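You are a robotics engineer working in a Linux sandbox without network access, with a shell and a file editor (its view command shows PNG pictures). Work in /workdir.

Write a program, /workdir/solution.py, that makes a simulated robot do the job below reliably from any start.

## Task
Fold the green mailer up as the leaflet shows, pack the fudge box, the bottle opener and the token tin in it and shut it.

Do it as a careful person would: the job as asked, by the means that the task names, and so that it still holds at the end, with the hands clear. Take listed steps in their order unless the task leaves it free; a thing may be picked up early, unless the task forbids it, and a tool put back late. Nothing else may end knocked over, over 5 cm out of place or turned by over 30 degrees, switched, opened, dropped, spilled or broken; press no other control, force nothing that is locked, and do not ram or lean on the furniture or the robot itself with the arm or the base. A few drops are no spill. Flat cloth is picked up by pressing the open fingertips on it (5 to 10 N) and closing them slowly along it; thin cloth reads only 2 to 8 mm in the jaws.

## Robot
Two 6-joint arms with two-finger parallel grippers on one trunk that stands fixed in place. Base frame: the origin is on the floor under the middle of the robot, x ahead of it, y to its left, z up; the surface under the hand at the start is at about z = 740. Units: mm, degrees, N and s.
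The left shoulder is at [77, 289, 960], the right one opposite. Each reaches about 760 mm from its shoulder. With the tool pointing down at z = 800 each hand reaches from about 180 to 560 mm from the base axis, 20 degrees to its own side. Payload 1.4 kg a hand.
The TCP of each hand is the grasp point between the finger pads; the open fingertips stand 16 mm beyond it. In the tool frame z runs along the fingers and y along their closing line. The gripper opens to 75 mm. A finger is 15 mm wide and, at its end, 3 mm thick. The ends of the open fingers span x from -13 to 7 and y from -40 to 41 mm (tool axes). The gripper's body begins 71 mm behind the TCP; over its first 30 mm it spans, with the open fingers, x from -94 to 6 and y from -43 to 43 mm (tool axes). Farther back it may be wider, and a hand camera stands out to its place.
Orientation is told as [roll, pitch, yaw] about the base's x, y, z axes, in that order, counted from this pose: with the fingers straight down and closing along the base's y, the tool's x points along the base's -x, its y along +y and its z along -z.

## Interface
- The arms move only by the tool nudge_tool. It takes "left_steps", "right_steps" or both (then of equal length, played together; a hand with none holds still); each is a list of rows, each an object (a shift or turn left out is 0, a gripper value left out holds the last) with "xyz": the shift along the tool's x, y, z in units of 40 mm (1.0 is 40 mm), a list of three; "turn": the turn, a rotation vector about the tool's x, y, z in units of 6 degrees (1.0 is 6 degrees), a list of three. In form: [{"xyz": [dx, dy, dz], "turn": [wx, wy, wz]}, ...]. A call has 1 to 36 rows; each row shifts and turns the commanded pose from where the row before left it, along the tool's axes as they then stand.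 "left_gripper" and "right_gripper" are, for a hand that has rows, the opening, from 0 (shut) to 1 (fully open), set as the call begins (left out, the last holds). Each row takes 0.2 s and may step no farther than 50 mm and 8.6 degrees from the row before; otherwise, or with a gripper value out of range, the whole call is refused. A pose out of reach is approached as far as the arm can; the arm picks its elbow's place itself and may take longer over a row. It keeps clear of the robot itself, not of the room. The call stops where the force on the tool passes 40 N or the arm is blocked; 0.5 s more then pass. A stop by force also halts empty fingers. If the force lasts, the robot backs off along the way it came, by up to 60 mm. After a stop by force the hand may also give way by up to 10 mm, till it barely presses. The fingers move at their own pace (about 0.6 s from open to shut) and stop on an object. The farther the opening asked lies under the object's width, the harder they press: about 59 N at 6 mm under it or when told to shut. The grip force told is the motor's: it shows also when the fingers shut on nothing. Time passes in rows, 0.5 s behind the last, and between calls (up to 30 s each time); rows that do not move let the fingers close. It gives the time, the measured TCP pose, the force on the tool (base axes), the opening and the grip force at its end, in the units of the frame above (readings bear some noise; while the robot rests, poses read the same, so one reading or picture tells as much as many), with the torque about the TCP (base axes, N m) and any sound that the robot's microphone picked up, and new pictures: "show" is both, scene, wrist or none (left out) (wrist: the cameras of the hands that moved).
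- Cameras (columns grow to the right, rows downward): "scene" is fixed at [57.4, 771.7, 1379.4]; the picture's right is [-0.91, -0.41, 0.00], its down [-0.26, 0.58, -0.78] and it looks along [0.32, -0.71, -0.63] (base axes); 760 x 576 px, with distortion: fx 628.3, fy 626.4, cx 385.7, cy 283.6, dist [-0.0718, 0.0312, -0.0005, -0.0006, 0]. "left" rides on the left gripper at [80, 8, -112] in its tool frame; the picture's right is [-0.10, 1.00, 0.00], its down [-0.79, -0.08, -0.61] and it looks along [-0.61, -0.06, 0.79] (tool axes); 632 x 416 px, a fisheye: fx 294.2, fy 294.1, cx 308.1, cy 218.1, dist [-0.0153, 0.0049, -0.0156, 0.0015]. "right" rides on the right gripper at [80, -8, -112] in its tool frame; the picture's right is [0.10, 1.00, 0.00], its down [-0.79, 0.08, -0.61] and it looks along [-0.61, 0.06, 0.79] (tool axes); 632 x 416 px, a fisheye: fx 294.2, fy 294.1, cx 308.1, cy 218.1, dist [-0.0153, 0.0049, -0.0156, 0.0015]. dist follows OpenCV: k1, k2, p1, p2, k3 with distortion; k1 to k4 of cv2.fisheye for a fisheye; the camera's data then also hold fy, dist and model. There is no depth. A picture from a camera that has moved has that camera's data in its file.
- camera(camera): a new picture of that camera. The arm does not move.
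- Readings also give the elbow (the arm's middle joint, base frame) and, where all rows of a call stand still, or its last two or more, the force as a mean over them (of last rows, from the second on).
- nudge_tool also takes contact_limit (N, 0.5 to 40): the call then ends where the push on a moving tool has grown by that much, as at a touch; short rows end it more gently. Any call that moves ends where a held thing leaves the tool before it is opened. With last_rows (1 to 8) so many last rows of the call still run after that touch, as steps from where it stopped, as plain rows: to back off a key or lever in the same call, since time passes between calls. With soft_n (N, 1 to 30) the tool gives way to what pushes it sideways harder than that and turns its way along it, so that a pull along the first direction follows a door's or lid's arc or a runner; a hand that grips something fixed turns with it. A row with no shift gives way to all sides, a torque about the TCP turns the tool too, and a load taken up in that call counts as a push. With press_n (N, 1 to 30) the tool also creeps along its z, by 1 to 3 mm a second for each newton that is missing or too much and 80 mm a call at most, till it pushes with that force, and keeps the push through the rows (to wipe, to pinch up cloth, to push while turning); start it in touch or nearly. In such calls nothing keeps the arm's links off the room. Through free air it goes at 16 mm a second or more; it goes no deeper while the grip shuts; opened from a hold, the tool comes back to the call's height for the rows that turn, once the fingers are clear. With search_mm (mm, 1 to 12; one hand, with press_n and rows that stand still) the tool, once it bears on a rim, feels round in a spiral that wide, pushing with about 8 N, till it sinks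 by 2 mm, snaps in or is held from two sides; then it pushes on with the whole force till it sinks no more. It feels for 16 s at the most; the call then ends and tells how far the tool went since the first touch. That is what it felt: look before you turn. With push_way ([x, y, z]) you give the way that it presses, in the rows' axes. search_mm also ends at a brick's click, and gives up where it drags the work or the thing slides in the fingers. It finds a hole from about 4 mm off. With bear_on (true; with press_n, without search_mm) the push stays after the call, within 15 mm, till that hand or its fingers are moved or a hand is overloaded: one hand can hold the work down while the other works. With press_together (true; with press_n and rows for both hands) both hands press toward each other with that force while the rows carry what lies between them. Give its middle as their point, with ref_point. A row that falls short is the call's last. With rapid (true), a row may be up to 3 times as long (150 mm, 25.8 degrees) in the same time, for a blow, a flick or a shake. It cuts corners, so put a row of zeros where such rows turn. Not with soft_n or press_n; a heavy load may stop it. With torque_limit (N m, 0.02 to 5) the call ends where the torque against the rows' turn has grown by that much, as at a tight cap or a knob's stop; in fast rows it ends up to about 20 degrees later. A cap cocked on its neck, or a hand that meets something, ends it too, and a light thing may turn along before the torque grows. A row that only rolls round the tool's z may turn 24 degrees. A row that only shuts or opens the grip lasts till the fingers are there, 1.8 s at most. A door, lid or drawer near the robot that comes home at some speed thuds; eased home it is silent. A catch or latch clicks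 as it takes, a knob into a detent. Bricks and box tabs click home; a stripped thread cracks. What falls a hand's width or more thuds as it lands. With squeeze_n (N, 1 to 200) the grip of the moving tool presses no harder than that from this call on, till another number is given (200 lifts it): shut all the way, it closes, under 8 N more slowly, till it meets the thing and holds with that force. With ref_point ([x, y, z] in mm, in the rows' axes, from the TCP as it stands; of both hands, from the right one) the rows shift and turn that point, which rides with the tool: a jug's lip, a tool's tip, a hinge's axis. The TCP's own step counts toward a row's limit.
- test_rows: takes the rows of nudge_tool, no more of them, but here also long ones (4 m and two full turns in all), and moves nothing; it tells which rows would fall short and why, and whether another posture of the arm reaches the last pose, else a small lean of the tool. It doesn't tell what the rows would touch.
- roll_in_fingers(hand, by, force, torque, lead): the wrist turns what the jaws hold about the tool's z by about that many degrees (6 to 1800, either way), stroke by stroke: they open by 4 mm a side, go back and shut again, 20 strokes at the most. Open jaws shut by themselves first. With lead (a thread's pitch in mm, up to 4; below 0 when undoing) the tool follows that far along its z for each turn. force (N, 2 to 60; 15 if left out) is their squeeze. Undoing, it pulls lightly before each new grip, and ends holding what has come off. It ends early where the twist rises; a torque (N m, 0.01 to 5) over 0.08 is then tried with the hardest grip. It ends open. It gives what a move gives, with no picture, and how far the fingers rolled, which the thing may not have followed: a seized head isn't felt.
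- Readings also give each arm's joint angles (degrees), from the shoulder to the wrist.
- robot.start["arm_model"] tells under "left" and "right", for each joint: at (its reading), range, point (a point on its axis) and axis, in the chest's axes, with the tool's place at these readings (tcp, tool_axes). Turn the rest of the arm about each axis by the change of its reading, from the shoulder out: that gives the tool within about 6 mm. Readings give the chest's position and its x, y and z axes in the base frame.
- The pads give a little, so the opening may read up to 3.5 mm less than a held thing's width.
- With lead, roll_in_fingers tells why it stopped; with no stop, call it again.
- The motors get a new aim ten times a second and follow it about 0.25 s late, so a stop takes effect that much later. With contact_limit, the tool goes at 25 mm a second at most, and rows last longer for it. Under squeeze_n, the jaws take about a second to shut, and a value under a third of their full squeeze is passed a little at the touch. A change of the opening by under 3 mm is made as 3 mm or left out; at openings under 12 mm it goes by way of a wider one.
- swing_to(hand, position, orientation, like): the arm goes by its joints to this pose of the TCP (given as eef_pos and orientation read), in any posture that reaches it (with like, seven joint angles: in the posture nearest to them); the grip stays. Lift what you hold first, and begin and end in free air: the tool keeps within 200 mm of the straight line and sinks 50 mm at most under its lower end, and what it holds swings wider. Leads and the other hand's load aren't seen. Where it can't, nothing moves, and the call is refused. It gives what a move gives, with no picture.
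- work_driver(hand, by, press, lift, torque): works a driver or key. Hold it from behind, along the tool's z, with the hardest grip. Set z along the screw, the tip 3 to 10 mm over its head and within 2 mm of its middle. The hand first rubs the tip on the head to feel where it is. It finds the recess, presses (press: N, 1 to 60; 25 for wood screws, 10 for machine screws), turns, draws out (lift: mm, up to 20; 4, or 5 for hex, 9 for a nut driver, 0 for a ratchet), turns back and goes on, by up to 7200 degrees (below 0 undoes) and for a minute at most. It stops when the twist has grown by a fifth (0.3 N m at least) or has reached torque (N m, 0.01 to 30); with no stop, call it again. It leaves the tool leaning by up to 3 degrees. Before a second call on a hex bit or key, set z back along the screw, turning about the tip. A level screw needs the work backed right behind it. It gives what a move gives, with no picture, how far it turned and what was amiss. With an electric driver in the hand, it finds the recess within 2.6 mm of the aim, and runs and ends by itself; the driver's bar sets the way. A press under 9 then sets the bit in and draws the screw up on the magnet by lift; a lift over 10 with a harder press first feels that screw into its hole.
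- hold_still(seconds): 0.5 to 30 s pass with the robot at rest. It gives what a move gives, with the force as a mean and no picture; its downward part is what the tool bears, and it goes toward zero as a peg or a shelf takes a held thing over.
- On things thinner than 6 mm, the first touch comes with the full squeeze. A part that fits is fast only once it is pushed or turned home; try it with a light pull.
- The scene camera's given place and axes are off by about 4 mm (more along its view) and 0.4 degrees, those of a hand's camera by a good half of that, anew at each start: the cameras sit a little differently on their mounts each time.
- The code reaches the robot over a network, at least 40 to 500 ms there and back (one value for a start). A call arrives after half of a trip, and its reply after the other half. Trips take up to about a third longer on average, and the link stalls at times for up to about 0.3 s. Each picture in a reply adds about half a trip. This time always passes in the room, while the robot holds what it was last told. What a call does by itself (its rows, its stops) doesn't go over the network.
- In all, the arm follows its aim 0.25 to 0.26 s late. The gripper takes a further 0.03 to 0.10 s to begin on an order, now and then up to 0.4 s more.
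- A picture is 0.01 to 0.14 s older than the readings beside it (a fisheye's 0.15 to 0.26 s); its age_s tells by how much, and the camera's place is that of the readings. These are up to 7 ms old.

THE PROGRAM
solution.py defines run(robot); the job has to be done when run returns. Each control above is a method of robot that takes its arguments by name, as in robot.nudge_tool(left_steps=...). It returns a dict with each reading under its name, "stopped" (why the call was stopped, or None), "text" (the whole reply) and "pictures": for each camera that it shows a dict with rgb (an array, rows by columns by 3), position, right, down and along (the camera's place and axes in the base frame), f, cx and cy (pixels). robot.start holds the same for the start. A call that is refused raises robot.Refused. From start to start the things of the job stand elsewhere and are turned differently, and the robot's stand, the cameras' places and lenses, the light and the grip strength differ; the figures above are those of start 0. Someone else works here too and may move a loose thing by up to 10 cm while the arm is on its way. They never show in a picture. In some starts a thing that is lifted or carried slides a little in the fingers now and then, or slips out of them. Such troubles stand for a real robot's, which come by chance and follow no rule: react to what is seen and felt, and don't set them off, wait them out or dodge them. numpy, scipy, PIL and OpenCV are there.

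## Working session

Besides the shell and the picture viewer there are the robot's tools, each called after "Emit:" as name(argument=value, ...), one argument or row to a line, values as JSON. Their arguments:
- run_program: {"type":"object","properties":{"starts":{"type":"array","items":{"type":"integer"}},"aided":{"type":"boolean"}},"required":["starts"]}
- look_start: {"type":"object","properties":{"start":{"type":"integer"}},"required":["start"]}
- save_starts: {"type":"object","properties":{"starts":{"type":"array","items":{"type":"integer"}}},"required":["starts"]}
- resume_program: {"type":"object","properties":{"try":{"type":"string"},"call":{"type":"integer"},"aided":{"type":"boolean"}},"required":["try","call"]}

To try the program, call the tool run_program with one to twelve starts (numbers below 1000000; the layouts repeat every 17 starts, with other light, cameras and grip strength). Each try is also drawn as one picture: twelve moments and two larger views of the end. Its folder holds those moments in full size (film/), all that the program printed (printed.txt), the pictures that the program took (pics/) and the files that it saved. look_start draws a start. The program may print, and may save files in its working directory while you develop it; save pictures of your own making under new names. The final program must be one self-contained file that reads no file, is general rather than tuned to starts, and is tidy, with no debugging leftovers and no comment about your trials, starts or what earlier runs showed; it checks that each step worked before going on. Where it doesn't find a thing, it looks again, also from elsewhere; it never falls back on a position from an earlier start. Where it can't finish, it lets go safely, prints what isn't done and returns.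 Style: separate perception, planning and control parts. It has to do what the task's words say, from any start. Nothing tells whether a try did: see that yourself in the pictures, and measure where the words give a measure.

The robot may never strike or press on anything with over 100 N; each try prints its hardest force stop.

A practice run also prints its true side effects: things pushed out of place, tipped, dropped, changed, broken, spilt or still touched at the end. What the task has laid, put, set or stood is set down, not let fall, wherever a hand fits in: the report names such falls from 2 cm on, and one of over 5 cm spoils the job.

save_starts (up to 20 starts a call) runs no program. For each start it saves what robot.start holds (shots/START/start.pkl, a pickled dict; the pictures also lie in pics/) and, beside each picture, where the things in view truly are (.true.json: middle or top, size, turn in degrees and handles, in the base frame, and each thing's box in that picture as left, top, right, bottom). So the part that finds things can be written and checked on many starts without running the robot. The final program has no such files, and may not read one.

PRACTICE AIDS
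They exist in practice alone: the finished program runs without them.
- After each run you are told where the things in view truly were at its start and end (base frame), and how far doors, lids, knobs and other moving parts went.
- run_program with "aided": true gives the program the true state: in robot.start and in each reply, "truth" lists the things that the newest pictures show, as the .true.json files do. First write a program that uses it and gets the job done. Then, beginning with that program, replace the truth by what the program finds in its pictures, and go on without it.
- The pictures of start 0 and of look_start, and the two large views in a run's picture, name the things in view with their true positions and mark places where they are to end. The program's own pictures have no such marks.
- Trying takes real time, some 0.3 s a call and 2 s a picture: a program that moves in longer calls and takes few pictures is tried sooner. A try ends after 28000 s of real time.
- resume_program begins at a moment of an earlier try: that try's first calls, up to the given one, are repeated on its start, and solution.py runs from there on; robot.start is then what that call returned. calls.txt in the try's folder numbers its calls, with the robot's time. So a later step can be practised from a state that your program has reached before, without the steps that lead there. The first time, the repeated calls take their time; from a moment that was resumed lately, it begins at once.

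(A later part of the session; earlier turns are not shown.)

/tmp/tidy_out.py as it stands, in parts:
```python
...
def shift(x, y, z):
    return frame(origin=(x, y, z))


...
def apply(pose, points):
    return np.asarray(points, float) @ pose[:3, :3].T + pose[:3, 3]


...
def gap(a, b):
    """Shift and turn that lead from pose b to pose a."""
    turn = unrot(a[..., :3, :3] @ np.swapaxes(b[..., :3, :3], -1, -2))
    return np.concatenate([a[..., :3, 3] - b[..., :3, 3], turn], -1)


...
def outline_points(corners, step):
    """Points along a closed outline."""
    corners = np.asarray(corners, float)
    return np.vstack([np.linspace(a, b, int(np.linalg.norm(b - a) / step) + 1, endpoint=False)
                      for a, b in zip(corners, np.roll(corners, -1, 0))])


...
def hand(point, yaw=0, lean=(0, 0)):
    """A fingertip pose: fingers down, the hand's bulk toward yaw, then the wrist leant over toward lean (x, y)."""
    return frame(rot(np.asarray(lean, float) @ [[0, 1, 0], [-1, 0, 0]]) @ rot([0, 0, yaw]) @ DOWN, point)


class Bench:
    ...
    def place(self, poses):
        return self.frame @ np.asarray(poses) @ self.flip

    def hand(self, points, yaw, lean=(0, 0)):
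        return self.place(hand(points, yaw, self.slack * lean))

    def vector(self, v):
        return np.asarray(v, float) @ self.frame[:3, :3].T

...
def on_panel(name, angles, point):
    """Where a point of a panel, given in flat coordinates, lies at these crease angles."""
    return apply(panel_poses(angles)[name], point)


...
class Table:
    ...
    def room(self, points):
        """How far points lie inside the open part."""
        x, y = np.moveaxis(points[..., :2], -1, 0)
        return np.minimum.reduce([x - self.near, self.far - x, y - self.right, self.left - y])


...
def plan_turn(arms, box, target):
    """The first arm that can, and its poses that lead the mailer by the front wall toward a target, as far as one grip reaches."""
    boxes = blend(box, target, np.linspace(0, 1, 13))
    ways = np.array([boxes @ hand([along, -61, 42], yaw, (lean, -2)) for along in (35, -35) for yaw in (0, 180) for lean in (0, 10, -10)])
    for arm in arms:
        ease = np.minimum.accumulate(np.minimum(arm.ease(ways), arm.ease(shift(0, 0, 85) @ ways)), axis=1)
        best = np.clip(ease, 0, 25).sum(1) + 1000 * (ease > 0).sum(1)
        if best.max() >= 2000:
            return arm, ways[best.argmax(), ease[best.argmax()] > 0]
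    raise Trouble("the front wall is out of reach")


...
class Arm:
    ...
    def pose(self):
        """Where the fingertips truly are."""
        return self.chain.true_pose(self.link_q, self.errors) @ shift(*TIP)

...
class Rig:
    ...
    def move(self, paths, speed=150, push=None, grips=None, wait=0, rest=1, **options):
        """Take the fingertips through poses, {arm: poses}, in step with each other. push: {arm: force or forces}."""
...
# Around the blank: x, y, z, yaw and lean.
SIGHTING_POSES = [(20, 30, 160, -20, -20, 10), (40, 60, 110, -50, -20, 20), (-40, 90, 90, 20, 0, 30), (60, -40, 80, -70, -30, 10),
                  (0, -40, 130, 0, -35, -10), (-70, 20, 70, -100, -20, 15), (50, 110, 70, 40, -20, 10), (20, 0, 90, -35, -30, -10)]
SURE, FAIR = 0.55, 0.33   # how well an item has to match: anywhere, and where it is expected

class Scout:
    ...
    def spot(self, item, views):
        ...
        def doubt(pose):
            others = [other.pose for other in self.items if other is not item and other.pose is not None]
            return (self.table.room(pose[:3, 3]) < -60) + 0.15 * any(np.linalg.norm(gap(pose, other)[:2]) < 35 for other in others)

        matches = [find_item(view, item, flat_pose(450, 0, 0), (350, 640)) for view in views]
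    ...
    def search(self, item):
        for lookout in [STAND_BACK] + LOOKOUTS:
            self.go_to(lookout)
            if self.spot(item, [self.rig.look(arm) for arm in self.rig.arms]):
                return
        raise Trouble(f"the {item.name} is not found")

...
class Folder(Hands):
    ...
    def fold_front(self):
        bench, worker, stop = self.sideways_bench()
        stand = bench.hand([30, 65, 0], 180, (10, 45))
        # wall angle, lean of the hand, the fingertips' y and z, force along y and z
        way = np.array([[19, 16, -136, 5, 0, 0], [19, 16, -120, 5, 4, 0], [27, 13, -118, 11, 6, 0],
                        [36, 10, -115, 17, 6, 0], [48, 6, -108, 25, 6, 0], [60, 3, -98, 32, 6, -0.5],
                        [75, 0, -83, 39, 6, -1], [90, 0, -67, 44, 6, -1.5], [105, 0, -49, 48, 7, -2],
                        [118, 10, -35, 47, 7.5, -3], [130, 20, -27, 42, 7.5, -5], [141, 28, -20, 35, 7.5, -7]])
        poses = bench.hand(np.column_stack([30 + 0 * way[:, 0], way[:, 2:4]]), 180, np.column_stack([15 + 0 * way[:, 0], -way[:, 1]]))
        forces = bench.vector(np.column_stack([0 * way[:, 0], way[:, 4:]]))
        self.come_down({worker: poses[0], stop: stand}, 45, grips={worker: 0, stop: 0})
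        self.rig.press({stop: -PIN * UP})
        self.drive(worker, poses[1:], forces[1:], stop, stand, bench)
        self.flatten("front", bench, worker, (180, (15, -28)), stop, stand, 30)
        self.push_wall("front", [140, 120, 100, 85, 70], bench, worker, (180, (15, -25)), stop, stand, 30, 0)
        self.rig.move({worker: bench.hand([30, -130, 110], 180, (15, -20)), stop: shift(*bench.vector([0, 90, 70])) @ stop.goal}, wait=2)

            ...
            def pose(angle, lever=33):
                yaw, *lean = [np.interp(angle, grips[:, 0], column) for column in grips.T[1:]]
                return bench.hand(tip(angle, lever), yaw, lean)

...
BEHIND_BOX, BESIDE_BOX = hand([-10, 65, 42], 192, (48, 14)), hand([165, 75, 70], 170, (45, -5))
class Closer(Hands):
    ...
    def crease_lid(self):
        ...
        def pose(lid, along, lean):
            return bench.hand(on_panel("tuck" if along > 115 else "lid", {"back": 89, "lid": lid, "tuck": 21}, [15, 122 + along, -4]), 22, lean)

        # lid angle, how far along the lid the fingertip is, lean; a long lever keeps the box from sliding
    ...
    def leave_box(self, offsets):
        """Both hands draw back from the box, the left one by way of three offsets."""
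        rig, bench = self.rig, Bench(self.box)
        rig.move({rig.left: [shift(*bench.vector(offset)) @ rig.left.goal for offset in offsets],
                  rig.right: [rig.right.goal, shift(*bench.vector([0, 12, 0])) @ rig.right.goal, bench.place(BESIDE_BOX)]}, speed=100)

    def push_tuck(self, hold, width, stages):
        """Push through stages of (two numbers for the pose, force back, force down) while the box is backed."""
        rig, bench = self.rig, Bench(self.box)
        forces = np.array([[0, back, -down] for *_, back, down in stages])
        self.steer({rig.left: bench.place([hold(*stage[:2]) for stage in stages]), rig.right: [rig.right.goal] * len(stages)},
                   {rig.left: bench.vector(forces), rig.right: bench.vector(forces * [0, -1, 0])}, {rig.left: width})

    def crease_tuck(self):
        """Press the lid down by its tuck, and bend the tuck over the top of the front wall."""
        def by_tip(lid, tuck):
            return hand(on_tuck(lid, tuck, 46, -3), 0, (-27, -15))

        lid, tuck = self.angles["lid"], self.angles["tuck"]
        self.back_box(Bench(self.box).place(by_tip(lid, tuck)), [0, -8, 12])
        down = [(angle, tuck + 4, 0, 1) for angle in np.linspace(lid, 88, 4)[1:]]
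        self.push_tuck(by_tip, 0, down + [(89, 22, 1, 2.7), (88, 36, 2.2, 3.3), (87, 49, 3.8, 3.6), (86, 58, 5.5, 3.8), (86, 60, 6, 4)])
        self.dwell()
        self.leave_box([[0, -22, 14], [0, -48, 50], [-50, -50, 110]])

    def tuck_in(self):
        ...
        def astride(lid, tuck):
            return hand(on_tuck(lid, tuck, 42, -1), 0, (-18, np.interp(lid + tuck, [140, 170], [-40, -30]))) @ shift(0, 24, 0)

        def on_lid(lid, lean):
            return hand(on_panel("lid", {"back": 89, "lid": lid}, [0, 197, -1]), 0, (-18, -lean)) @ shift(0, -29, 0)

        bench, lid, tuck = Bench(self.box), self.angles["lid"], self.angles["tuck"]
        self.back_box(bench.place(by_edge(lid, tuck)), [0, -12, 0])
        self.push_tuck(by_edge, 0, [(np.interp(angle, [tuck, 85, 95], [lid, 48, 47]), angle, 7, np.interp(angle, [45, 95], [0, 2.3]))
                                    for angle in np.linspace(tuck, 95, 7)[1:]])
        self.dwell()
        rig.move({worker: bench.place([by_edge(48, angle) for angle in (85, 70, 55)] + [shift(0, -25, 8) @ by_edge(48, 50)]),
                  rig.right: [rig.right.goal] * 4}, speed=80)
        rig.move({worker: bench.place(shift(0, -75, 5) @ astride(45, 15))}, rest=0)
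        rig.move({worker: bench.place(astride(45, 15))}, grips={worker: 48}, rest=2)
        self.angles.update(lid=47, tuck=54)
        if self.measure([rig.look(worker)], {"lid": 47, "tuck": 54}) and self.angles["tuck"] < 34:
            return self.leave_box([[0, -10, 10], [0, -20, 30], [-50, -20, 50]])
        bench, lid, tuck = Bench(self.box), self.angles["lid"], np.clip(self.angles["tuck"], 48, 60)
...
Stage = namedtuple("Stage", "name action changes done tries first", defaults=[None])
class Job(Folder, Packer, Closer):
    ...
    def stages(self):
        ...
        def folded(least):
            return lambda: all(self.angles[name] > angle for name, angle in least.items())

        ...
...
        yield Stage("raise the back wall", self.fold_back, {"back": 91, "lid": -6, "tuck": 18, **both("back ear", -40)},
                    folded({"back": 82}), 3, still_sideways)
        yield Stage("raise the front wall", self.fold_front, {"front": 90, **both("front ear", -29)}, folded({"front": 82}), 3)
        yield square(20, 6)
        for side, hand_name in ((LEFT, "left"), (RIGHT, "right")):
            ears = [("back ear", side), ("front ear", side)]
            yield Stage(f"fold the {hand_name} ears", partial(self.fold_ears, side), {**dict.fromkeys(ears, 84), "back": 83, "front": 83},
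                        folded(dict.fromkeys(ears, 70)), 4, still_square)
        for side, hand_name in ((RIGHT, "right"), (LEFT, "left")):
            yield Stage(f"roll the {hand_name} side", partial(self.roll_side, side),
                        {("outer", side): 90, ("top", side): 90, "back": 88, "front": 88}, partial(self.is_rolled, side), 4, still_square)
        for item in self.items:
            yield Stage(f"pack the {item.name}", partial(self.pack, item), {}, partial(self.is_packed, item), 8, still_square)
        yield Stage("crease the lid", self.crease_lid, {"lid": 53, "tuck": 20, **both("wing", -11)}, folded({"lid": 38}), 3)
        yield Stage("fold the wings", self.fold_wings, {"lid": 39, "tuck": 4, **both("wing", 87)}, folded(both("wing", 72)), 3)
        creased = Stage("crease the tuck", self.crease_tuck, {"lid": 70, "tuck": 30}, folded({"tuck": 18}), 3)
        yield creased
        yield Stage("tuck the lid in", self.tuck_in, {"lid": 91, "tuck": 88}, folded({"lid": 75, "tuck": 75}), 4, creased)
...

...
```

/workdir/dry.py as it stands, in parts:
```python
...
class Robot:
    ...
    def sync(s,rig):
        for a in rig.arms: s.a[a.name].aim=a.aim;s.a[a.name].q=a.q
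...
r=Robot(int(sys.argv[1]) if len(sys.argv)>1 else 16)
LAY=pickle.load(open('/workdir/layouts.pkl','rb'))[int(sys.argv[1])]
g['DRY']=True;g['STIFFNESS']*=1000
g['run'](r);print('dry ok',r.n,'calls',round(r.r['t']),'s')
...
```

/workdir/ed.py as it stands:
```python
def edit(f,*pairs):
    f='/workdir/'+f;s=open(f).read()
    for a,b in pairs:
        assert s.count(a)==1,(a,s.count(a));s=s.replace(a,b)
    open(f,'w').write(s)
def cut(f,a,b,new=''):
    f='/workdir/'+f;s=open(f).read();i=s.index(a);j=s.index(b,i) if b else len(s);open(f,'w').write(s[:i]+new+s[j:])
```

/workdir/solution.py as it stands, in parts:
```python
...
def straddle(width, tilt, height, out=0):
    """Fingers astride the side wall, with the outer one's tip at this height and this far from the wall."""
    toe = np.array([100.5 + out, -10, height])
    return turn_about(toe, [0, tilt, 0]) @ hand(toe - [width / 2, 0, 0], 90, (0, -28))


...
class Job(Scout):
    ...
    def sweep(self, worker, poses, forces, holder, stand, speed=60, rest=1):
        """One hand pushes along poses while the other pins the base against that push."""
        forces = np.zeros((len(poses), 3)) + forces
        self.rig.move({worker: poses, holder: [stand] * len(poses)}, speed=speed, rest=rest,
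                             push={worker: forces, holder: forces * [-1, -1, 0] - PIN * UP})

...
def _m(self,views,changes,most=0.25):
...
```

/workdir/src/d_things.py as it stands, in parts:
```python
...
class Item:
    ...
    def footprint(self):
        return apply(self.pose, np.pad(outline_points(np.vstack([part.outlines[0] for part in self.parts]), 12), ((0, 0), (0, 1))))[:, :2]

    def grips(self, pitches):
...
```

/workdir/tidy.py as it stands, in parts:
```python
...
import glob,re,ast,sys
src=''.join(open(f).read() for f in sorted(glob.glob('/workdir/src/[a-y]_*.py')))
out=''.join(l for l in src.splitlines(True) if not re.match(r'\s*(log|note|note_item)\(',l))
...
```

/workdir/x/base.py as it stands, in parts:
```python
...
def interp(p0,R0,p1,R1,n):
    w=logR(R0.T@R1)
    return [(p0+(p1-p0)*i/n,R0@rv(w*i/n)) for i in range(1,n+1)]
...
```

```bash
cd /workdir; cat > /tmp/e.py <<'E'
import sys,os,re,glob,ast;sys.path.insert(0,'/workdir');from ed import edit
os.chdir('/workdir')
edit('src/d_things.py',('''        return apply(self.pose, np.pad(outline_points(np.vstack([part.outlines[0] for part in self.parts]), 12), ((0, 0), (0, 1))))[:, :2]
''','''        points = outline_points(np.vstack([part.outlines[0] for part in self.parts]), 12)
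        return apply(self.pose, np.pad(points, ((0, 0), (0, 1))))[:, :2]
'''))
edit('src/g_plan.py',('''    """The first arm that can, and its poses that lead the mailer by the front wall toward a target, as far as one grip reaches."""''',
'''    """An arm, and its poses that lead the mailer by the front wall toward a target, as far as one grip reaches."""'''))
edit('src/i_scout.py',('''            return (self.table.room(pose[:3, 3]) < -60) + 0.15 * any(np.linalg.norm(gap(pose, other)[:2]) < 35 for other in others)
''','''            taken = any(np.linalg.norm(gap(pose, other)[:2]) < 35 for other in others)
            return (self.table.room(pose[:3, 3]) < -60) + 0.15 * taken
'''),('''SIGHTING_POSES = [(20, 30, 160, -20, -20, 10), (40, 60, 110, -50, -20, 20), (-40, 90, 90, 20, 0, 30), (60, -40, 80, -70, -30, 10),
                  (0, -40, 130, 0, -35, -10), (-70, 20, 70, -100, -20, 15), (50, 110, 70, 40, -20, 10), (20, 0, 90, -35, -30, -10)]''',
'''SIGHTING_POSES = [(20, 30, 160, -20, -20, 10), (40, 60, 110, -50, -20, 20), (-40, 90, 90, 20, 0, 30),
                  (60, -40, 80, -70, -30, 10), (0, -40, 130, 0, -35, -10), (-70, 20, 70, -100, -20, 15),
                  (50, 110, 70, 40, -20, 10), (20, 0, 90, -35, -30, -10)]'''))
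edit('src/k_fold.py',('''        poses = bench.hand(np.column_stack([30 + 0 * way[:, 0], way[:, 2:4]]), 180, np.column_stack([15 + 0 * way[:, 0], -way[:, 1]]))
        forces = bench.vector(np.column_stack([0 * way[:, 0], way[:, 4:]]))
''','''        poses = bench.hand([[30, y, z] for y, z in way[:, 2:4]], 180, [[15, -lean] for lean in way[:, 1]])
        forces = bench.vector([[0, y, z] for y, z in way[:, 4:]])
'''))
edit('src/m_close.py',('''            return bench.hand(on_panel("tuck" if along > 115 else "lid", {"back": 89, "lid": lid, "tuck": 21}, [15, 122 + along, -4]), 22, lean)
''','''            panel = "tuck" if along > 115 else "lid"
            return bench.hand(on_panel(panel, {"back": 89, "lid": lid, "tuck": 21}, [15, 122 + along, -4]), 22, lean)
'''),('''        self.push_tuck(by_tip, 0, down + [(89, 22, 1, 2.7), (88, 36, 2.2, 3.3), (87, 49, 3.8, 3.6), (86, 58, 5.5, 3.8), (86, 60, 6, 4)])
''','''        over = [(89, 22, 1, 2.7), (88, 36, 2.2, 3.3), (87, 49, 3.8, 3.6), (86, 58, 5.5, 3.8), (86, 60, 6, 4)]
        self.push_tuck(by_tip, 0, down + over)
'''),('''        self.push_tuck(by_edge, 0, [(np.interp(angle, [tuck, 85, 95], [lid, 48, 47]), angle, 7, np.interp(angle, [45, 95], [0, 2.3]))
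                                    for angle in np.linspace(tuck, 95, 7)[1:]])
''','''        bend = [(np.interp(angle, [tuck, 85, 95], [lid, 48, 47]), angle, 7, np.interp(angle, [45, 95], [0, 2.3]))
                for angle in np.linspace(tuck, 95, 7)[1:]]
        self.push_tuck(by_edge, 0, bend)
'''),('''        rig.move({rig.left: [shift(*bench.vector(offset)) @ rig.left.goal for offset in offsets],
                  rig.right: [rig.right.goal, shift(*bench.vector([0, 12, 0])) @ rig.right.goal, bench.place(BESIDE_BOX)]}, speed=100)
''','''        away = [rig.right.goal, shift(*bench.vector([0, 12, 0])) @ rig.right.goal, bench.place(BESIDE_BOX)]
        rig.move({rig.left: [shift(*bench.vector(offset)) @ rig.left.goal for offset in offsets], rig.right: away}, speed=100)
'''))
edit('src/n_job.py',('''            yield Stage(f"fold the {hand_name} ears", partial(self.fold_ears, side), {**dict.fromkeys(ears, 84), "back": 83, "front": 83},
                        folded(dict.fromkeys(ears, 70)), 4, still_square)
''','''            yield Stage(f"fold the {hand_name} ears", partial(self.fold_ears, side),
                        {**dict.fromkeys(ears, 84), "back": 83, "front": 83}, folded(dict.fromkeys(ears, 70)), 4, still_square)
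'''),('''                        {("outer", side): 90, ("top", side): 90, "back": 88, "front": 88}, partial(self.is_rolled, side), 4, still_square)
''','''                        {("outer", side): 90, ("top", side): 90, "back": 88, "front": 88},
                        partial(self.is_rolled, side), 4, still_square)
'''))
W=128
def wrapline(l):
    if len(l)<=W or re.match(r'\s*(log|note)\(|\s*#|\s*"""',l): return l
    stack=[];c=[];q=None
    for i,ch in enumerate(l):
        if q: q=None if ch==q else q;continue
        if ch in '"': q=ch
        elif ch in '([{': stack.append(i)
        elif ch in ')]}' and stack: stack.pop()
        elif stack and i<W-1 and (l.startswith(', ',i) or l.startswith(' for ',i)):
            k=i+1 if ch==',' else i
            if stack[-1]+1+len(l)-k-1<=W and not re.search(r'for [\w, ]*$',l[:i]): c.append((len(stack)-0.5*(ch==' '),-(k if re.match(r'(, \w+=)',l[i:]) is None or not re.search(r'\w=',l[stack[-1]:i]) else 0),k,stack[-1]+1))
    if not c: print('cannot',l);return l
    _,_,k,ind=min(c);return l[:k]+'\n'+' '*ind+l[k+1:]
for f in glob.glob('src/*.py'):
    t=open(f).read();u='\n'.join(map(wrapline,t.split('\n')))
    assert ast.dump(ast.parse(t))==ast.dump(ast.parse(u)),f
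    open(f,'w').write(u)
    for a in set(u.split('\n'))-set(t.split('\n')): pass
E
cp -r src /tmp/src_pre; python3 /tmp/e.py; ./tidy.py /tmp/tidy_out.py; diff -r /tmp/src_pre src | grep '^>' | cut -c3-
```

```text
1978 lines; over 130 columns: 0 max 128
            poses[name] = poses[parent] @ turn_about(np.array([*crease, BOARD / 2]),
                                                     np.multiply.outer(angles.get(name, 0), axis))
        points = outline_points(np.vstack([part.outlines[0] for part in self.parts]), 12)
        return apply(self.pose, np.pad(points, ((0, 0), (0, 1))))[:, :2]
FINGER = np.array([[8, -1, 17], [-14, -1, 17], [8, 4, 17], [8, 23, -44], [8, -1, -71], [8, 23, -71], [-90, -1, -53],
                   [-90, 23, -53]])
        matches = [best_match(view, card, flat_pose(420, 0, 0), (260, 340), 8, yaw + np.arange(0, 30, 6))
                   for yaw in range(0, 360, 30)]
    before, after = (np.array([*box[:2, 3], yaw_of(box)] + [a[name] for name in CREASES])
                     for a in (angles, {**angles, **changes}))
    """An arm, and its poses that lead the mailer by the front wall toward a target, as far as one grip reaches."""
    ways = np.array([boxes @ hand([along, -61, 42], yaw, (lean, -2)) for along in (35, -35) for yaw in (0, 180)
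                     for lean in (0, 10, -10)])
    ways = np.array([hand(track, arm.bearing(start) + turn, arm.easy_lean(track, more))
                     for turn, more in options]) @ shift(-5, 0, 0)
        self.send({arm: np.vstack([np.linspace(arm.q, rows[0], 3, endpoint=False), rows]) for arm, rows in rest.items()},
                  grips, **options)
LOOKOUTS = [(300, 380, 950, 0, 0), (330, 400, 950, -85, 0), (440, 330, 940, 40, 0), (420, 200, 960, -50, 0),
            (290, 300, 950, -30, 0)]
SIGHTING_POSES = [(20, 30, 160, -20, -20, 10), (40, 60, 110, -50, -20, 20), (-40, 90, 90, 20, 0, 30),
                  (60, -40, 80, -70, -30, 10), (0, -40, 130, 0, -35, -10), (-70, 20, 70, -100, -20, 15),
                  (50, 110, 70, 40, -20, 10), (20, 0, 90, -35, -30, -10)]
            moves = [np.linalg.norm(gap(view.pose @ inv(view.camera), self.box)[:3])
                     for view in views if view.camera is not None]
            taken = any(np.linalg.norm(gap(pose, other)[:2]) < 35 for other in others)
            return (self.table.room(pose[:3, 3]) < -60) + 0.15 * taken
        self.rig.move({arm: shift(0, 0, by) @ arm.goal for arm in arms},
                      grips={arm: max(arm.width, 14) for arm in arms}, wait=3)
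            rig.move({arm: way[1:][part] for arm, way in ways.items()},
                     speed=70, push={arm: pushes[arm][part] + trim[arm] for arm in ways})
        tips = [on_panel("lid", {"back": b, "lid": l}, [0, y, -3.2])
                for b, l, y in ((52, 18, 215), (60, 14, 170), (68, 8, 130))]
        self.rig.move({worker: bench.hand([0, 130, 50], *grip), holder: holder.goal @ shift(0, 0, -45)},
                      grips={holder: 14}, wait=4, speed=60)
        poses = bench.hand([[30, y, z] for y, z in way[:, 2:4]], 180, [[15, -lean] for lean in way[:, 1]])
        forces = bench.vector([[0, y, z] for y, z in way[:, 4:]])
        self.rig.move({worker: bench.hand([30, -130, 110], 180, (15, -20)),
                       stop: shift(*bench.vector([0, 90, 70])) @ stop.goal}, wait=2)
        back_grips = [[-58, 62, 41, 0], [0, 55, 42, -8], [22, 45, 39, -20], [45, 35, 32, -30], [90, 22, 21, -40],
                      [147, 20, 20, -40]]
            rig.move({arm: shift(*bench.vector([-1, 7, -5.5] * inward)) @ hold},
                     push={arm: bench.vector([0, 1.5, -3] * inward)}, speed=30)
        self.sweep(worker, bench.place([straddle(47, 48, *spot) for spot in ((55, 75), (37, 52), (45, 25))]), 0, holder, stand,
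                   80)
            self.sweep(worker, bench.place([straddle(47, *stage) for stage in stages]), bench.vector(push), holder, stand,
                       speed, 2)
        self.rig.move({worker: bench.place(straddle(28, -3, 20))},
                      push={worker: bench.vector([-2, 0, -4])}, speed=40, grips={worker: 28})
            panel = "tuck" if along > 115 else "lid"
            return bench.hand(on_panel(panel, {"back": 89, "lid": lid, "tuck": 21}, [15, 122 + along, -4]), 22, lean)
            rig.move({arm: [hold(arm, *stage) for stage in stages] for arm in benches},
                     push={arm: -down * UP for arm in benches}, **options)
        rig.move({arm: [shift(*b.vector([40, 0, 0])) @ arm.goal, b.hand([185, -50, 150], 90, (20, -45))]
                  for arm, b in benches.items()})
        away = [rig.right.goal, shift(*bench.vector([0, 12, 0])) @ rig.right.goal, bench.place(BESIDE_BOX)]
        rig.move({rig.left: [shift(*bench.vector(offset)) @ rig.left.goal for offset in offsets], rig.right: away}, speed=100)
        over = [(89, 22, 1, 2.7), (88, 36, 2.2, 3.3), (87, 49, 3.8, 3.6), (86, 58, 5.5, 3.8), (86, 60, 6, 4)]
        self.push_tuck(by_tip, 0, down + over)
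        bend = [(np.interp(angle, [tuck, 85, 95], [lid, 48, 47]), angle, 7, np.interp(angle, [45, 95], [0, 2.3]))
                for angle in np.linspace(tuck, 95, 7)[1:]]
        self.push_tuck(by_edge, 0, bend)
            return Stage("turn the blank", self.turn_sideways, {},
                         lambda: self.lies_at(sideways_pose(self.table), within, turned), 8)
            return Stage("turn the mailer", self.turn_square, {"front": 88},
                         lambda: self.lies_at(square_pose(self.table), within, turned), 5)
            yield Stage(f"fold the {hand_name} ears", partial(self.fold_ears, side),
                        {**dict.fromkeys(ears, 84), "back": 83, "front": 83}, folded(dict.fromkeys(ears, 70)), 4, still_square)
                        {("outer", side): 90, ("top", side): 90, "back": 88, "front": 88},
                        partial(self.is_rolled, side), 4, still_square)
```

```bash
cd /workdir; python3 - <<'E'
from ed import edit
edit('src/k_fold.py',('''        self.sweep(worker, bench.place([straddle(47, 48, *spot) for spot in ((55, 75), (37, 52), (45, 25))]), 0, holder, stand,
                   80)
''','''        around = [straddle(47, 48, *spot) for spot in ((55, 75), (37, 52), (45, 25))]
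        self.sweep(worker, bench.place(around), 0, holder, stand, 80)
'''),('''            self.sweep(worker, bench.place([straddle(47, *stage) for stage in stages]), bench.vector(push), holder, stand,
                       speed, 2)
''','''            poses = bench.place([straddle(47, *stage) for stage in stages])
            self.sweep(worker, poses, bench.vector(push), holder, stand, speed, 2)
'''),('''[on_panel("lid", {"back": b, "lid": l}, [0, y, -3.2])
                for b, l, y in''','''[on_panel("lid", {"back": back, "lid": lid}, [0, y, -3.2])
                for back, lid, y in'''))
edit('dry.py',("g['DRY']=True;","""if 'JOB' not in g:
    _i=g['Job'].__init__;_m=g['Scout'].measure
    def init(s,rig): _i(s,rig);g['JOB']=s;r.sync(rig)
    def meas(s,views,changes,most=.25):
        box,angles=s.box,dict(s.angles);s.angles.update(changes);ok=_m(s,views,changes,most);s.box,s.angles=box,{**angles,**changes};return ok
    g['Job'].__init__=init;g['Scout'].measure=meas
g['DRY']=True;"""))
E
./mk -16 0 99 free | head -4; ./tidy.py; for n in 0 13; do python3 dry.py $n | head -4 | cut -c1-200; done; grep -n "log(\|note\|print(" solution.py; sed -n 1,30p solution.py; tail -75 solution.py
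```

```text
done 958
dry ok 439 calls 959 s
turn_square:move({arm: way}, speed=120, rest=2) => right lid:cam=0 tuck:cam=4 ('wing', -1):cam=1
put_in:move({arm: box @ above @ grip}, grips={arm: arm. => left lid:finger=7
1978 lines; over 130 columns: 0 max 128
The mailer is folded, packed and shut.
dry ok 437 calls 976 s
put_in:move({arm: box @ above @ grip}, grips={arm: arm. => left lid:finger=7
crease_lid:move({arm: pose(*stage)}, push={arm: -max(0, sta => right tuck:finger=5 | right tuck:finger=0
The mailer is folded, packed and shut.
dry ok 425 calls 946 s
put_in:move({arm: box @ above @ grip}, grips={arm: arm. => left lid:finger=7
crease_lid:move({arm: pose(*stage)}, push={arm: -max(0, sta => right tuck:finger=5 | right tuck:finger=0
337:    def footprint(self):
364:# colour, then log(red / green) and log(green / blue) beyond those of the table
403:        logs = np.log(cv2.GaussianBlur(self.rgb, (0, 0), 1) + 3)
956:        """After a free move, note how far each joint that ran a good way stayed behind its aim."""
1673:        others = np.vstack([i.footprint() for i in self.items if i is not item] + [obstacles[:, :2]])
1685:        return [item for item in self.items if zone.distance(item.footprint()).min() < 0]
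1960:                print(f"Backing off from the step to {stage.name}: {trouble}")
1975:        print("The mailer is folded, packed and shut.")
1978:        print(f"Stopped: {trouble}. Not done: {', '.join(stage.name for stage in to_do)}.")
"""Fold the green mailer as its leaflet shows, pack the three things in it and shut it.

The hand cameras first calibrate both arms on the flat blank. The job then runs as a list of stages;
after each try at a stage the mailer is measured anew, and the stage is repeated until it holds.

Parts: geometry, models (arm, mailer, things), perception, planning, control.
"""
from collections import namedtuple
from contextlib import suppress
from functools import partial

import cv2
import numpy as np
from scipy import ndimage, spatial
from scipy.spatial.transform import Rotation


class Trouble(Exception):
    """A step did not work."""


# ======================================================================
# Geometry: poses are 4 x 4 matrices, lengths in mm, angles in degrees
# ======================================================================

DOWN = np.diag([-1.0, 1.0, -1.0])
UP = np.array([0.0, 0, 1])
TABLE_Z = 740.0
inv = np.linalg.inv

            return Stage("turn the mailer", self.turn_square, {"front": 88},
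                         lambda: self.lies_at(square_pose(self.table), within, turned), 5)

        still_sideways, still_square = sideways(35, 14), square(30, 10)
        yield Stage("clear the space", self.clear_space, {}, lambda: not self.in_the_way(), 12)
        yield sideways(15, 6)
        yield Stage("loosen the front wall", self.loosen_front, {"front": 20}, folded({"front": 10}), 8, still_sideways)
        yield Stage("loosen the tuck", self.loosen_tuck, {"tuck": 21}, folded({"tuck": 10}), 8, still_sideways)
        yield Stage("raise the back wall", self.fold_back, {"back": 91, "lid": -6, "tuck": 18, **both("back ear", -40)},
                    folded({"back": 82}), 3, still_sideways)
        yield Stage("raise the front wall", self.fold_front, {"front": 90, **both("front ear", -29)}, folded({"front": 82}), 3)
        yield square(20, 6)
        for side, hand_name in ((LEFT, "left"), (RIGHT, "right")):
            ears = [("back ear", side), ("front ear", side)]
            yield Stage(f"fold the {hand_name} ears", partial(self.fold_ears, side),
                        {**dict.fromkeys(ears, 84), "back": 83, "front": 83}, folded(dict.fromkeys(ears, 70)), 4, still_square)
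        for side, hand_name in ((RIGHT, "right"), (LEFT, "left")):
            yield Stage(f"roll the {hand_name} side", partial(self.roll_side, side),
                        {("outer", side): 90, ("top", side): 90, "back": 88, "front": 88},
                        partial(self.is_rolled, side), 4, still_square)
        for item in self.items:
            yield Stage(f"pack the {item.name}", partial(self.pack, item), {}, partial(self.is_packed, item), 8, still_square)
        yield Stage("crease the lid", self.crease_lid, {"lid": 53, "tuck": 20, **both("wing", -11)}, folded({"lid": 38}), 3)
        yield Stage("fold the wings", self.fold_wings, {"lid": 39, "tuck": 4, **both("wing", 87)}, folded(both("wing", 72)), 3)
        creased = Stage("crease the tuck", self.crease_tuck, {"lid": 70, "tuck": 30}, folded({"tuck": 18}), 3)
        yield creased
        yield Stage("tuck the lid in", self.tuck_in, {"lid": 91, "tuck": 88}, folded({"lid": 75, "tuck": 75}), 4, creased)
        yield Stage("shut the lid", self.shut_lid, {"lid": 91}, lambda: "lid" in self.pressed and self.angles["lid"] > 78, 3)

    def back_off(self):
        """Put back what is carried, let go, and draw both hands out along their fingers and then up."""
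        rig = self.rig
        for _ in range(3):
            if rig.load and rig.load.item.fills(rig.load.arm.width):
                arm, item, _ = rig.load
                with suppress(Trouble):
                    rig.move({arm: arm.goal @ shift(0, 0, min(0, arm.goal[2, 3] - TABLE_Z - 100))}, speed=60)
                    self.set_down(item.pose, 90)
        rig.load = None
        for arm in rig.arms:
            if arm.goal[2, 3] < 900:
                with suppress(Trouble):
                    rig.move({arm: [arm.pose @ shift(0, 0, -z) for z in (5, 70)]}, grips={arm: min(75, arm.width + 16)},
                             wait=3, speed=80, squeeze_n=200)
                    rig.move({arm: shift(0, 30 * arm.outward, max(0, 900 - arm.goal[2, 3])) @ arm.goal})

    def achieve(self, stage):
        """Work at a stage, and measure the mailer after each try, until it is done."""
        for _ in range(stage.tries):
            if stage.done():
                return
            if stage.first:
                self.achieve(stage.first)
            try:
                stage.action()
            except Trouble as trouble:
                print(f"Backing off from the step to {stage.name}: {trouble}")
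                self.back_off()
            self.locate(stage.changes)
        if not stage.done():
            raise Trouble(f"it did not work to {stage.name}")


def run(robot):
    job = Job(Rig(robot))
    to_do = list(job.stages())
    try:
        job.survey()
        while to_do:
            job.achieve(to_do[0])
            to_do.pop(0)
        print("The mailer is folded, packed and shut.")
    except (Trouble, robot.Refused) as trouble:
        job.back_off()
        print(f"Stopped: {trouble}. Not done: {', '.join(stage.name for stage in to_do)}.")
```

Emit:
run_program(
  starts=[200,201,202,203],
)

```text
start 200: the program ran to its end; ended at 955 s after 557 calls; force stops 0; side effects: none; picture: runs/057_start200/film.png
truly, at the start (base frame, mm): green mailer middle [353.0, 192.0, 741.0], turned -72.0 degrees; fudge box middle [340.0, 485.0, 748.0], turned 43.0 degrees; green mailer inside top [357.0, 194.0, 743.0], turned -72.0 degrees; bottle opener middle [323.0, -199.0, 748.0], turned 148.0 degrees; token tin middle [607.0, 9.0, 748.0], turned -68.0 degrees; green mailer left outer wall middle [313.0, 316.0, 741.0], turned to -0.0 degrees (shut 90.0, open 0.0); green mailer left front ear middle [231.0, 280.0, 741.0], turned to -0.0 degrees (shut 90.0, open 0.0); green mailer right front ear middle [306.0, 49.0, 741.0], turned to -0.0 degrees (shut 90.0, open 0.0); green mailer left wall top middle [302.0, 349.0, 741.0], turned to 0.0 degrees (shut 90.0, open 0.0); green mailer front wall middle [267.0, 164.0, 741.0], turned to 0.0 degrees (shut 90.0, open 0.0); green mailer left inner wall middle [291.0, 382.0, 741.0], turned to 0.0 degrees (shut 90.0, open 0.0); green mailer left back ear middle [400.0, 335.0, 741.0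], turned to 0.0 degrees (shut 90.0, open 0.0); green mailer right wall top middle [404.0, 36.0, 741.0], turned to 0.0 degrees (shut 90.0, open 0.0); green mailer right outer wall middle [393.0, 69.0, 741.0], turned to -0.0 degrees (shut 90.0, open 0.0); green mailer right inner wall middle [415.0, 3.0, 741.0], turned to 0.0 degrees (shut 90.0, open 0.0); green mailer back wall middle [439.0, 220.0, 741.0], turned to -0.0 degrees (shut 90.0, open 0.0)
truly, at the end (base frame, mm): green mailer left wall top middle [438.0, 99.0, 804.0], turned to 93.9 degrees (shut 90.0, open 0.0); green mailer right wall top middle [427.0, -91.0, 804.0], turned to 93.7 degrees (shut 90.0, open 0.0); green mailer left outer wall middle [438.0, 103.0, 773.0], turned to 89.6 degrees (shut 90.0, open 0.0); green mailer left lid wing middle [438.0, 91.0, 779.0], turned to 89.0 degrees (shut 90.0, open 0.0); green mailer left inner wall middle [437.0, 96.0, 773.0], turned to 85.5 degrees (shut 90.0, open 0.0); green mailer right outer wall middle [426.0, -94.0, 773.0], turned to 89.6 degrees (shut 90.0, open 0.0); green mailer right lid wing middle [428.0, -83.0, 779.0], turned to 89.0 degrees (shut 90.0, open 0.0); green mailer right inner wall middle [427.0, -87.0, 773.0], turned to 85.7 degrees (shut 90.0, open 0.0); green mailer lid middle [433.0, 4.0, 802.0], turned to 91.4 degrees (shut 90.0, open 0.0); green mailer front wall middle [373.0, 8.0, 773.0], turned to 89.5 degrees (shut 90.0, open 0.0); green mailer tuck flap middle [376.0, 8.0, 772.0], turned to 88.1 degrees (shut 90.0, open 0.0); green mailer back wall middle [491.0, 1.0, 773.0], turned to 90.9 degrees (shut 90.0, open 0.0); leaflet middle [773.0, 279.0, 873.0], turned -90.0 degrees
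truly, parts that move: green mailer left outer wall turns from 90 (shut) to 0 (open) degrees: -0 at the start, -0.1 to 90.4 on the way, 89.6 at the end; green mailer left front ear turns from 90 (shut) to 0 (open) degrees: -0 at the start, -59.6 to 151.2 on the way, 89.5 at the end; green mailer right front ear turns from 90 (shut) to 0 (open) degrees: -0 at the start, -59.6 to 145.7 on the way, 89.5 at the end; green mailer left wall top turns from 90 (shut) to 0 (open) degrees: 0 at the start, 0 to 99.7 on the way, 93.9 at the end; green mailer front wall turns from 90 (shut) to 0 (open) degrees: 0 at the start, 0 to 158.5 on the way, 89.5 at the end; green mailer left inner wall turns from 90 (shut) to 0 (open) degrees: 0 at the start, 0 to 108 on the way, 85.5 at the end; green mailer left back ear turns from 90 (shut) to 0 (open) degrees: 0 at the start, -75.5 to 145.5 on the way, 89.5 at the end; green mailer right wall top turns from 90 (shut) to 0 (open) degrees: 0 at the start, 0 to 99 on the way, 93.7 at the end
The mailer is folded, packed and shut.

start 201: the program ran to its end; ended at 1101 s after 586 calls; force stops 1, the hardest at 40 N; side effects: none; picture: runs/057_start201/film.png
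truly, at the start (base frame, mm): green mailer middle [497.0, 50.0, 741.0], turned 108.0 degrees; fudge box middle [325.0, 502.0, 748.0], turned 54.0 degrees; green mailer inside top [493.0, 49.0, 743.0], turned 108.0 degrees; bottle opener middle [376.0, -274.0, 748.0], turned -70.0 degrees; token tin middle [330.0, -409.0, 748.0], turned -48.0 degrees; green mailer left lid wing middle [361.0, -111.0, 741.0], turned to 0.0 degrees (shut 90.0, open 0.0); green mailer left back ear middle [450.0, -93.0, 741.0], turned to 0.0 degrees (shut 90.0, open 0.0); green mailer right lid wing middle [292.0, 99.0, 741.0], turned to 0.0 degrees (shut 90.0, open 0.0); green mailer right back ear middle [375.0, 137.0, 741.0], turned to 0.0 degrees (shut 90.0, open 0.0); green mailer lid middle [327.0, -6.0, 741.0], turned to -0.0 degrees (shut 90.0, open 0.0); green mailer tuck flap middle [246.0, -33.0, 741.0], turned to -0.0 degrees (shut 90.0, open 0.0); green mailer back wall middle [411.0, 22.0, 741.0], turned to -0.0 degrees (shut 90.0, open 0.0); green mailer right outer wall middle [457.0, 173.0, 741.0], turned to -0.0 degrees (shut 90.0, open 0.0); green mailer right wall top middle [446.0, 207.0, 741.0], turned to 0.0 degrees (shut 90.0, open 0.0); green mailer right inner wall middle [435.0, 239.0, 741.0], turned to 0.0 degrees (shut 90.0, open 0.0); green mailer left wall top middle [549.0, -107.0, 741.0], turned to 0.0 degrees (shut 90.0, open 0.0)
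truly, at the end (base frame, mm): green mailer left wall top middle [431.0, 94.0, 804.0], turned to 93.5 degrees (shut 90.0, open 0.0); green mailer right wall top middle [422.0, -96.0, 804.0], turned to 93.5 degrees (shut 90.0, open 0.0); green mailer left outer wall middle [431.0, 97.0, 773.0], turned to 89.6 degrees (shut 90.0, open 0.0); green mailer left lid wing middle [431.0, 86.0, 779.0], turned to 89.0 degrees (shut 90.0, open 0.0); green mailer left inner wall middle [431.0, 90.0, 773.0], turned to 85.9 degrees (shut 90.0, open 0.0); green mailer right outer wall middle [422.0, -100.0, 773.0], turned to 89.6 degrees (shut 90.0, open 0.0); green mailer right lid wing middle [423.0, -89.0, 779.0], turned to 89.0 degrees (shut 90.0, open 0.0); green mailer right inner wall middle [422.0, -93.0, 773.0], turned to 85.8 degrees (shut 90.0, open 0.0); green mailer lid middle [427.0, -1.0, 802.0], turned to 91.3 degrees (shut 90.0, open 0.0); green mailer front wall middle [367.0, 2.0, 773.0], turned to 89.3 degrees (shut 90.0, open 0.0); green mailer tuck flap middle [370.0, 1.0, 772.0], turned to 88.3 degrees (shut 90.0, open 0.0); green mailer back wall middle [485.0, -4.0, 773.0], turned to 91.0 degrees (shut 90.0, open 0.0)
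truly, parts that move: green mailer left lid wing turns from 90 (shut) to 0 (open) degrees: 0 at the start, -14.3 to 92.6 on the way, 89 at the end; green mailer left back ear turns from 90 (shut) to 0 (open) degrees: 0 at the start, -75.3 to 146 on the way, 89.5 at the end; green mailer right lid wing turns from 90 (shut) to 0 (open) degrees: 0 at the start, -23.7 to 96.5 on the way, 89 at the end; green mailer right back ear turns from 90 (shut) to 0 (open) degrees: 0 at the start, -75.3 to 143.9 on the way, 89.5 at the end; green mailer lid turns from 90 (shut) to 0 (open) degrees: -0 at the start, -25.4 to 91.5 on the way, 91.3 at the end; green mailer tuck flap turns from 90 (shut) to 0 (open) degrees: -0 at the start, -2.2 to 110.7 on the way, 88.3 at the end; green mailer back wall turns from 90 (shut) to 0 (open) degrees: -0 at the start, -0 to 160.3 on the way, 91 at the end; green mailer right outer wall turns from 90 (shut) to 0 (open) degrees: -0 at the start, -0.1 to 90.4 on the way, 89.6 at the end
Backing off from the step to turn the blank: stopped in row 3 (right hand): the force on the tool passed its limit at 40 N (the readings are from after the stop); the commanded pose is now the measured one
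The mailer is folded, packed and shut.

start 202: the program ran to its end; ended at 1141 s after 640 calls; force stops 0; side effects: none; picture: runs/057_start202/film.png
truly, at the start (base frame, mm): green mailer middle [299.0, 82.0, 741.0], turned -84.0 degrees; fudge box middle [444.0, 465.0, 748.0], turned -110.0 degrees; green mailer inside top [303.0, 83.0, 743.0], turned -84.0 degrees; bottle opener middle [511.0, -310.0, 748.0], turned -37.0 degrees; token tin middle [380.0, -174.0, 748.0], turned -165.0 degrees; green mailer left outer wall middle [285.0, 211.0, 741.0], turned to -0.0 degrees (shut 90.0, open 0.0); green mailer left back ear middle [374.0, 212.0, 741.0], turned to 0.0 degrees (shut 90.0, open 0.0); green mailer left wall top middle [281.0, 246.0, 741.0], turned to 0.0 degrees (shut 90.0, open 0.0); green mailer left inner wall middle [277.0, 280.0, 741.0], turned to 0.0 degrees (shut 90.0, open 0.0); green mailer left front ear middle [197.0, 193.0, 741.0], turned to -0.0 degrees (shut 90.0, open 0.0); green mailer left lid wing middle [466.0, 212.0, 741.0], turned to 0.0 degrees (shut 90.0, open 0.0); green mailer back wall middle [389.0, 92.0, 741.0], turned to -0.0 degrees (shut 90.0, open 0.0); green mailer right front ear middle [223.0, -48.0, 741.0], turned to -0.0 degrees (shut 90.0, open 0.0); green mailer right wall top middle [317.0, -82.0, 741.0], turned to 0.0 degrees (shut 90.0, open 0.0); green mailer right outer wall middle [313.0, -47.0, 741.0], turned to -0.0 degrees (shut 90.0, open 0.0); green mailer right inner wall middle [320.0, -116.0, 741.0], turned to 0.0 degrees (shut 90.0, open 0.0)
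truly, at the end (base frame, mm): green mailer left wall top middle [442.0, 94.0, 804.0], turned to 93.5 degrees (shut 90.0, open 0.0); green mailer right wall top middle [439.0, -96.0, 804.0], turned to 93.4 degrees (shut 90.0, open 0.0); green mailer left outer wall middle [442.0, 98.0, 773.0], turned to 89.6 degrees (shut 90.0, open 0.0); green mailer left lid wing middle [442.0, 87.0, 779.0], turned to 88.9 degrees (shut 90.0, open 0.0); green mailer left inner wall middle [442.0, 91.0, 773.0], turned to 85.9 degrees (shut 90.0, open 0.0); green mailer right outer wall middle [439.0, -99.0, 773.0], turned to 89.6 degrees (shut 90.0, open 0.0); green mailer right lid wing middle [440.0, -88.0, 779.0], turned to 89.0 degrees (shut 90.0, open 0.0); green mailer right inner wall middle [439.0, -92.0, 773.0], turned to 86.0 degrees (shut 90.0, open 0.0); green mailer lid middle [441.0, -1.0, 802.0], turned to 91.3 degrees (shut 90.0, open 0.0); green mailer front wall middle [381.0, 0.0, 773.0], turned to 89.3 degrees (shut 90.0, open 0.0); green mailer tuck flap middle [384.0, 0.0, 772.0], turned to 88.3 degrees (shut 90.0, open 0.0); green mailer back wall middle [499.0, -2.0, 773.0], turned to 91.0 degrees (shut 90.0, open 0.0); leaflet middle [724.0, 74.0, 873.0], turned -83.0 degrees
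truly, parts that move: green mailer left outer wall turns from 90 (shut) to 0 (open) degrees: -0 at the start, -0 to 90.4 on the way, 89.6 at the end; green mailer left back ear turns from 90 (shut) to 0 (open) degrees: 0 at the start, -76.6 to 145.1 on the way, 89.5 at the end; green mailer left wall top turns from 90 (shut) to 0 (open) degrees: 0 at the start, 0 to 99.8 on the way, 93.5 at the end; green mailer left inner wall turns from 90 (shut) to 0 (open) degrees: 0 at the start, 0 to 111.2 on the way, 85.9 at the end; green mailer left front ear turns from 90 (shut) to 0 (open) degrees: -0 at the start, -62.1 to 149.2 on the way, 89.5 at the end; green mailer left lid wing turns from 90 (shut) to 0 (open) degrees: 0 at the start, -11.3 to 91.4 on the way, 88.9 at the end; green mailer back wall turns from 90 (shut) to 0 (open) degrees: -0 at the start, -0.2 to 160.7 on the way, 91 at the end; green mailer right front ear turns from 90 (shut) to 0 (open) degrees: -0 at the start, -62.1 to 147.4 on the way, 89.5 at the end
Backing off from the step to pack the bottle opener: stopped in row 4 (right hand): the held thing left the tool; the commanded pose is now the measured one
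The mailer is folded, packed and shut.

start 203: the program ran to its end; ended at 1094 s after 634 calls; force stops 1, the hardest at 40 N; side effects: none; picture: runs/057_start203/film.png
truly, at the start (base frame, mm): green mailer middle [448.0, 8.0, 741.0], turned -94.0 degrees; fudge box middle [599.0, 433.0, 748.0], turned 173.0 degrees; green mailer inside top [452.0, 7.0, 743.0], turned -94.0 degrees; bottle opener middle [699.0, -274.0, 748.0], turned -14.0 degrees; token tin middle [587.0, -212.0, 748.0], turned 62.0 degrees; green mailer right front ear middle [351.0, -108.0, 741.0], turned to -0.0 degrees (shut 90.0, open 0.0); green mailer right inner wall middle [435.0, -191.0, 741.0], turned to 0.0 degrees (shut 90.0, open 0.0); green mailer right wall top middle [437.0, -157.0, 741.0], turned to 0.0 degrees (shut 90.0, open 0.0); green mailer right outer wall middle [440.0, -122.0, 741.0], turned to -0.0 degrees (shut 90.0, open 0.0); green mailer left front ear middle [367.0, 134.0, 741.0], turned to -0.0 degrees (shut 90.0, open 0.0); green mailer right back ear middle [529.0, -119.0, 741.0], turned to 0.0 degrees (shut 90.0, open 0.0); green mailer front wall middle [358.0, 13.0, 741.0], turned to -0.0 degrees (shut 90.0, open 0.0); green mailer left outer wall middle [456.0, 137.0, 741.0], turned to -0.0 degrees (shut 90.0, open 0.0); green mailer left wall top middle [459.0, 172.0, 741.0], turned to 0.0 degrees (shut 90.0, open 0.0); green mailer left inner wall middle [461.0, 206.0, 741.0], turned to 0.0 degrees (shut 90.0, open 0.0); green mailer back wall middle [538.0, 2.0, 741.0], turned to -0.0 degrees (shut 90.0, open 0.0)
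truly, at the end (base frame, mm): green mailer left wall top middle [449.0, 96.0, 804.0], turned to 94.0 degrees (shut 90.0, open 0.0); green mailer right wall top middle [432.0, -94.0, 804.0], turned to 93.3 degrees (shut 90.0, open 0.0); green mailer left outer wall middle [449.0, 99.0, 773.0], turned to 89.6 degrees (shut 90.0, open 0.0); green mailer left lid wing middle [449.0, 88.0, 779.0], turned to 89.0 degrees (shut 90.0, open 0.0); green mailer left inner wall middle [449.0, 92.0, 773.0], turned to 85.3 degrees (shut 90.0, open 0.0); green mailer right outer wall middle [431.0, -97.0, 773.0], turned to 89.6 degrees (shut 90.0, open 0.0); green mailer right lid wing middle [433.0, -86.0, 779.0], turned to 89.0 degrees (shut 90.0, open 0.0); green mailer right inner wall middle [432.0, -90.0, 773.0], turned to 86.1 degrees (shut 90.0, open 0.0); green mailer lid middle [441.0, 1.0, 802.0], turned to 91.4 degrees (shut 90.0, open 0.0); green mailer front wall middle [381.0, 7.0, 773.0], turned to 89.5 degrees (shut 90.0, open 0.0); green mailer tuck flap middle [384.0, 6.0, 772.0], turned to 88.1 degrees (shut 90.0, open 0.0); green mailer back wall middle [499.0, -4.0, 773.0], turned to 90.9 degrees (shut 90.0, open 0.0)
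truly, parts that move: green mailer right front ear turns from 90 (shut) to 0 (open) degrees: -0 at the start, -65.1 to 149.2 on the way, 89.5 at the end; green mailer right inner wall turns from 90 (shut) to 0 (open) degrees: 0 at the start, 0 to 112 on the way, 86.1 at the end; green mailer right wall top turns from 90 (shut) to 0 (open) degrees: 0 at the start, -0.3 to 98.4 on the way, 93.3 at the end; green mailer right outer wall turns from 90 (shut) to 0 (open) degrees: -0 at the start, -0.1 to 90.4 on the way, 89.6 at the end; green mailer left front ear turns from 90 (shut) to 0 (open) degrees: -0 at the start, -65.1 to 149.3 on the way, 89.5 at the end; green mailer right back ear turns from 90 (shut) to 0 (open) degrees: 0 at the start, -78 to 148.6 on the way, 89.5 at the end; green mailer front wall turns from 90 (shut) to 0 (open) degrees: -0 at the start, -0 to 160.3 on the way, 89.5 at the end; green mailer left outer wall turns from 90 (shut) to 0 (open) degrees: -0 at the start, -1.4 to 90.4 on the way, 89.6 at the end
Backing off from the step to fold the right ears: the right hand cannot reach [ 533. -109.  764.]
Backing off from the step to roll the left side: stopped in row 5 (left hand): the force on the tool passed its limit at 40 N (the readings are from after the stop); the commanded pose is now the measured one
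The mailer is folded, packed and shut.
```

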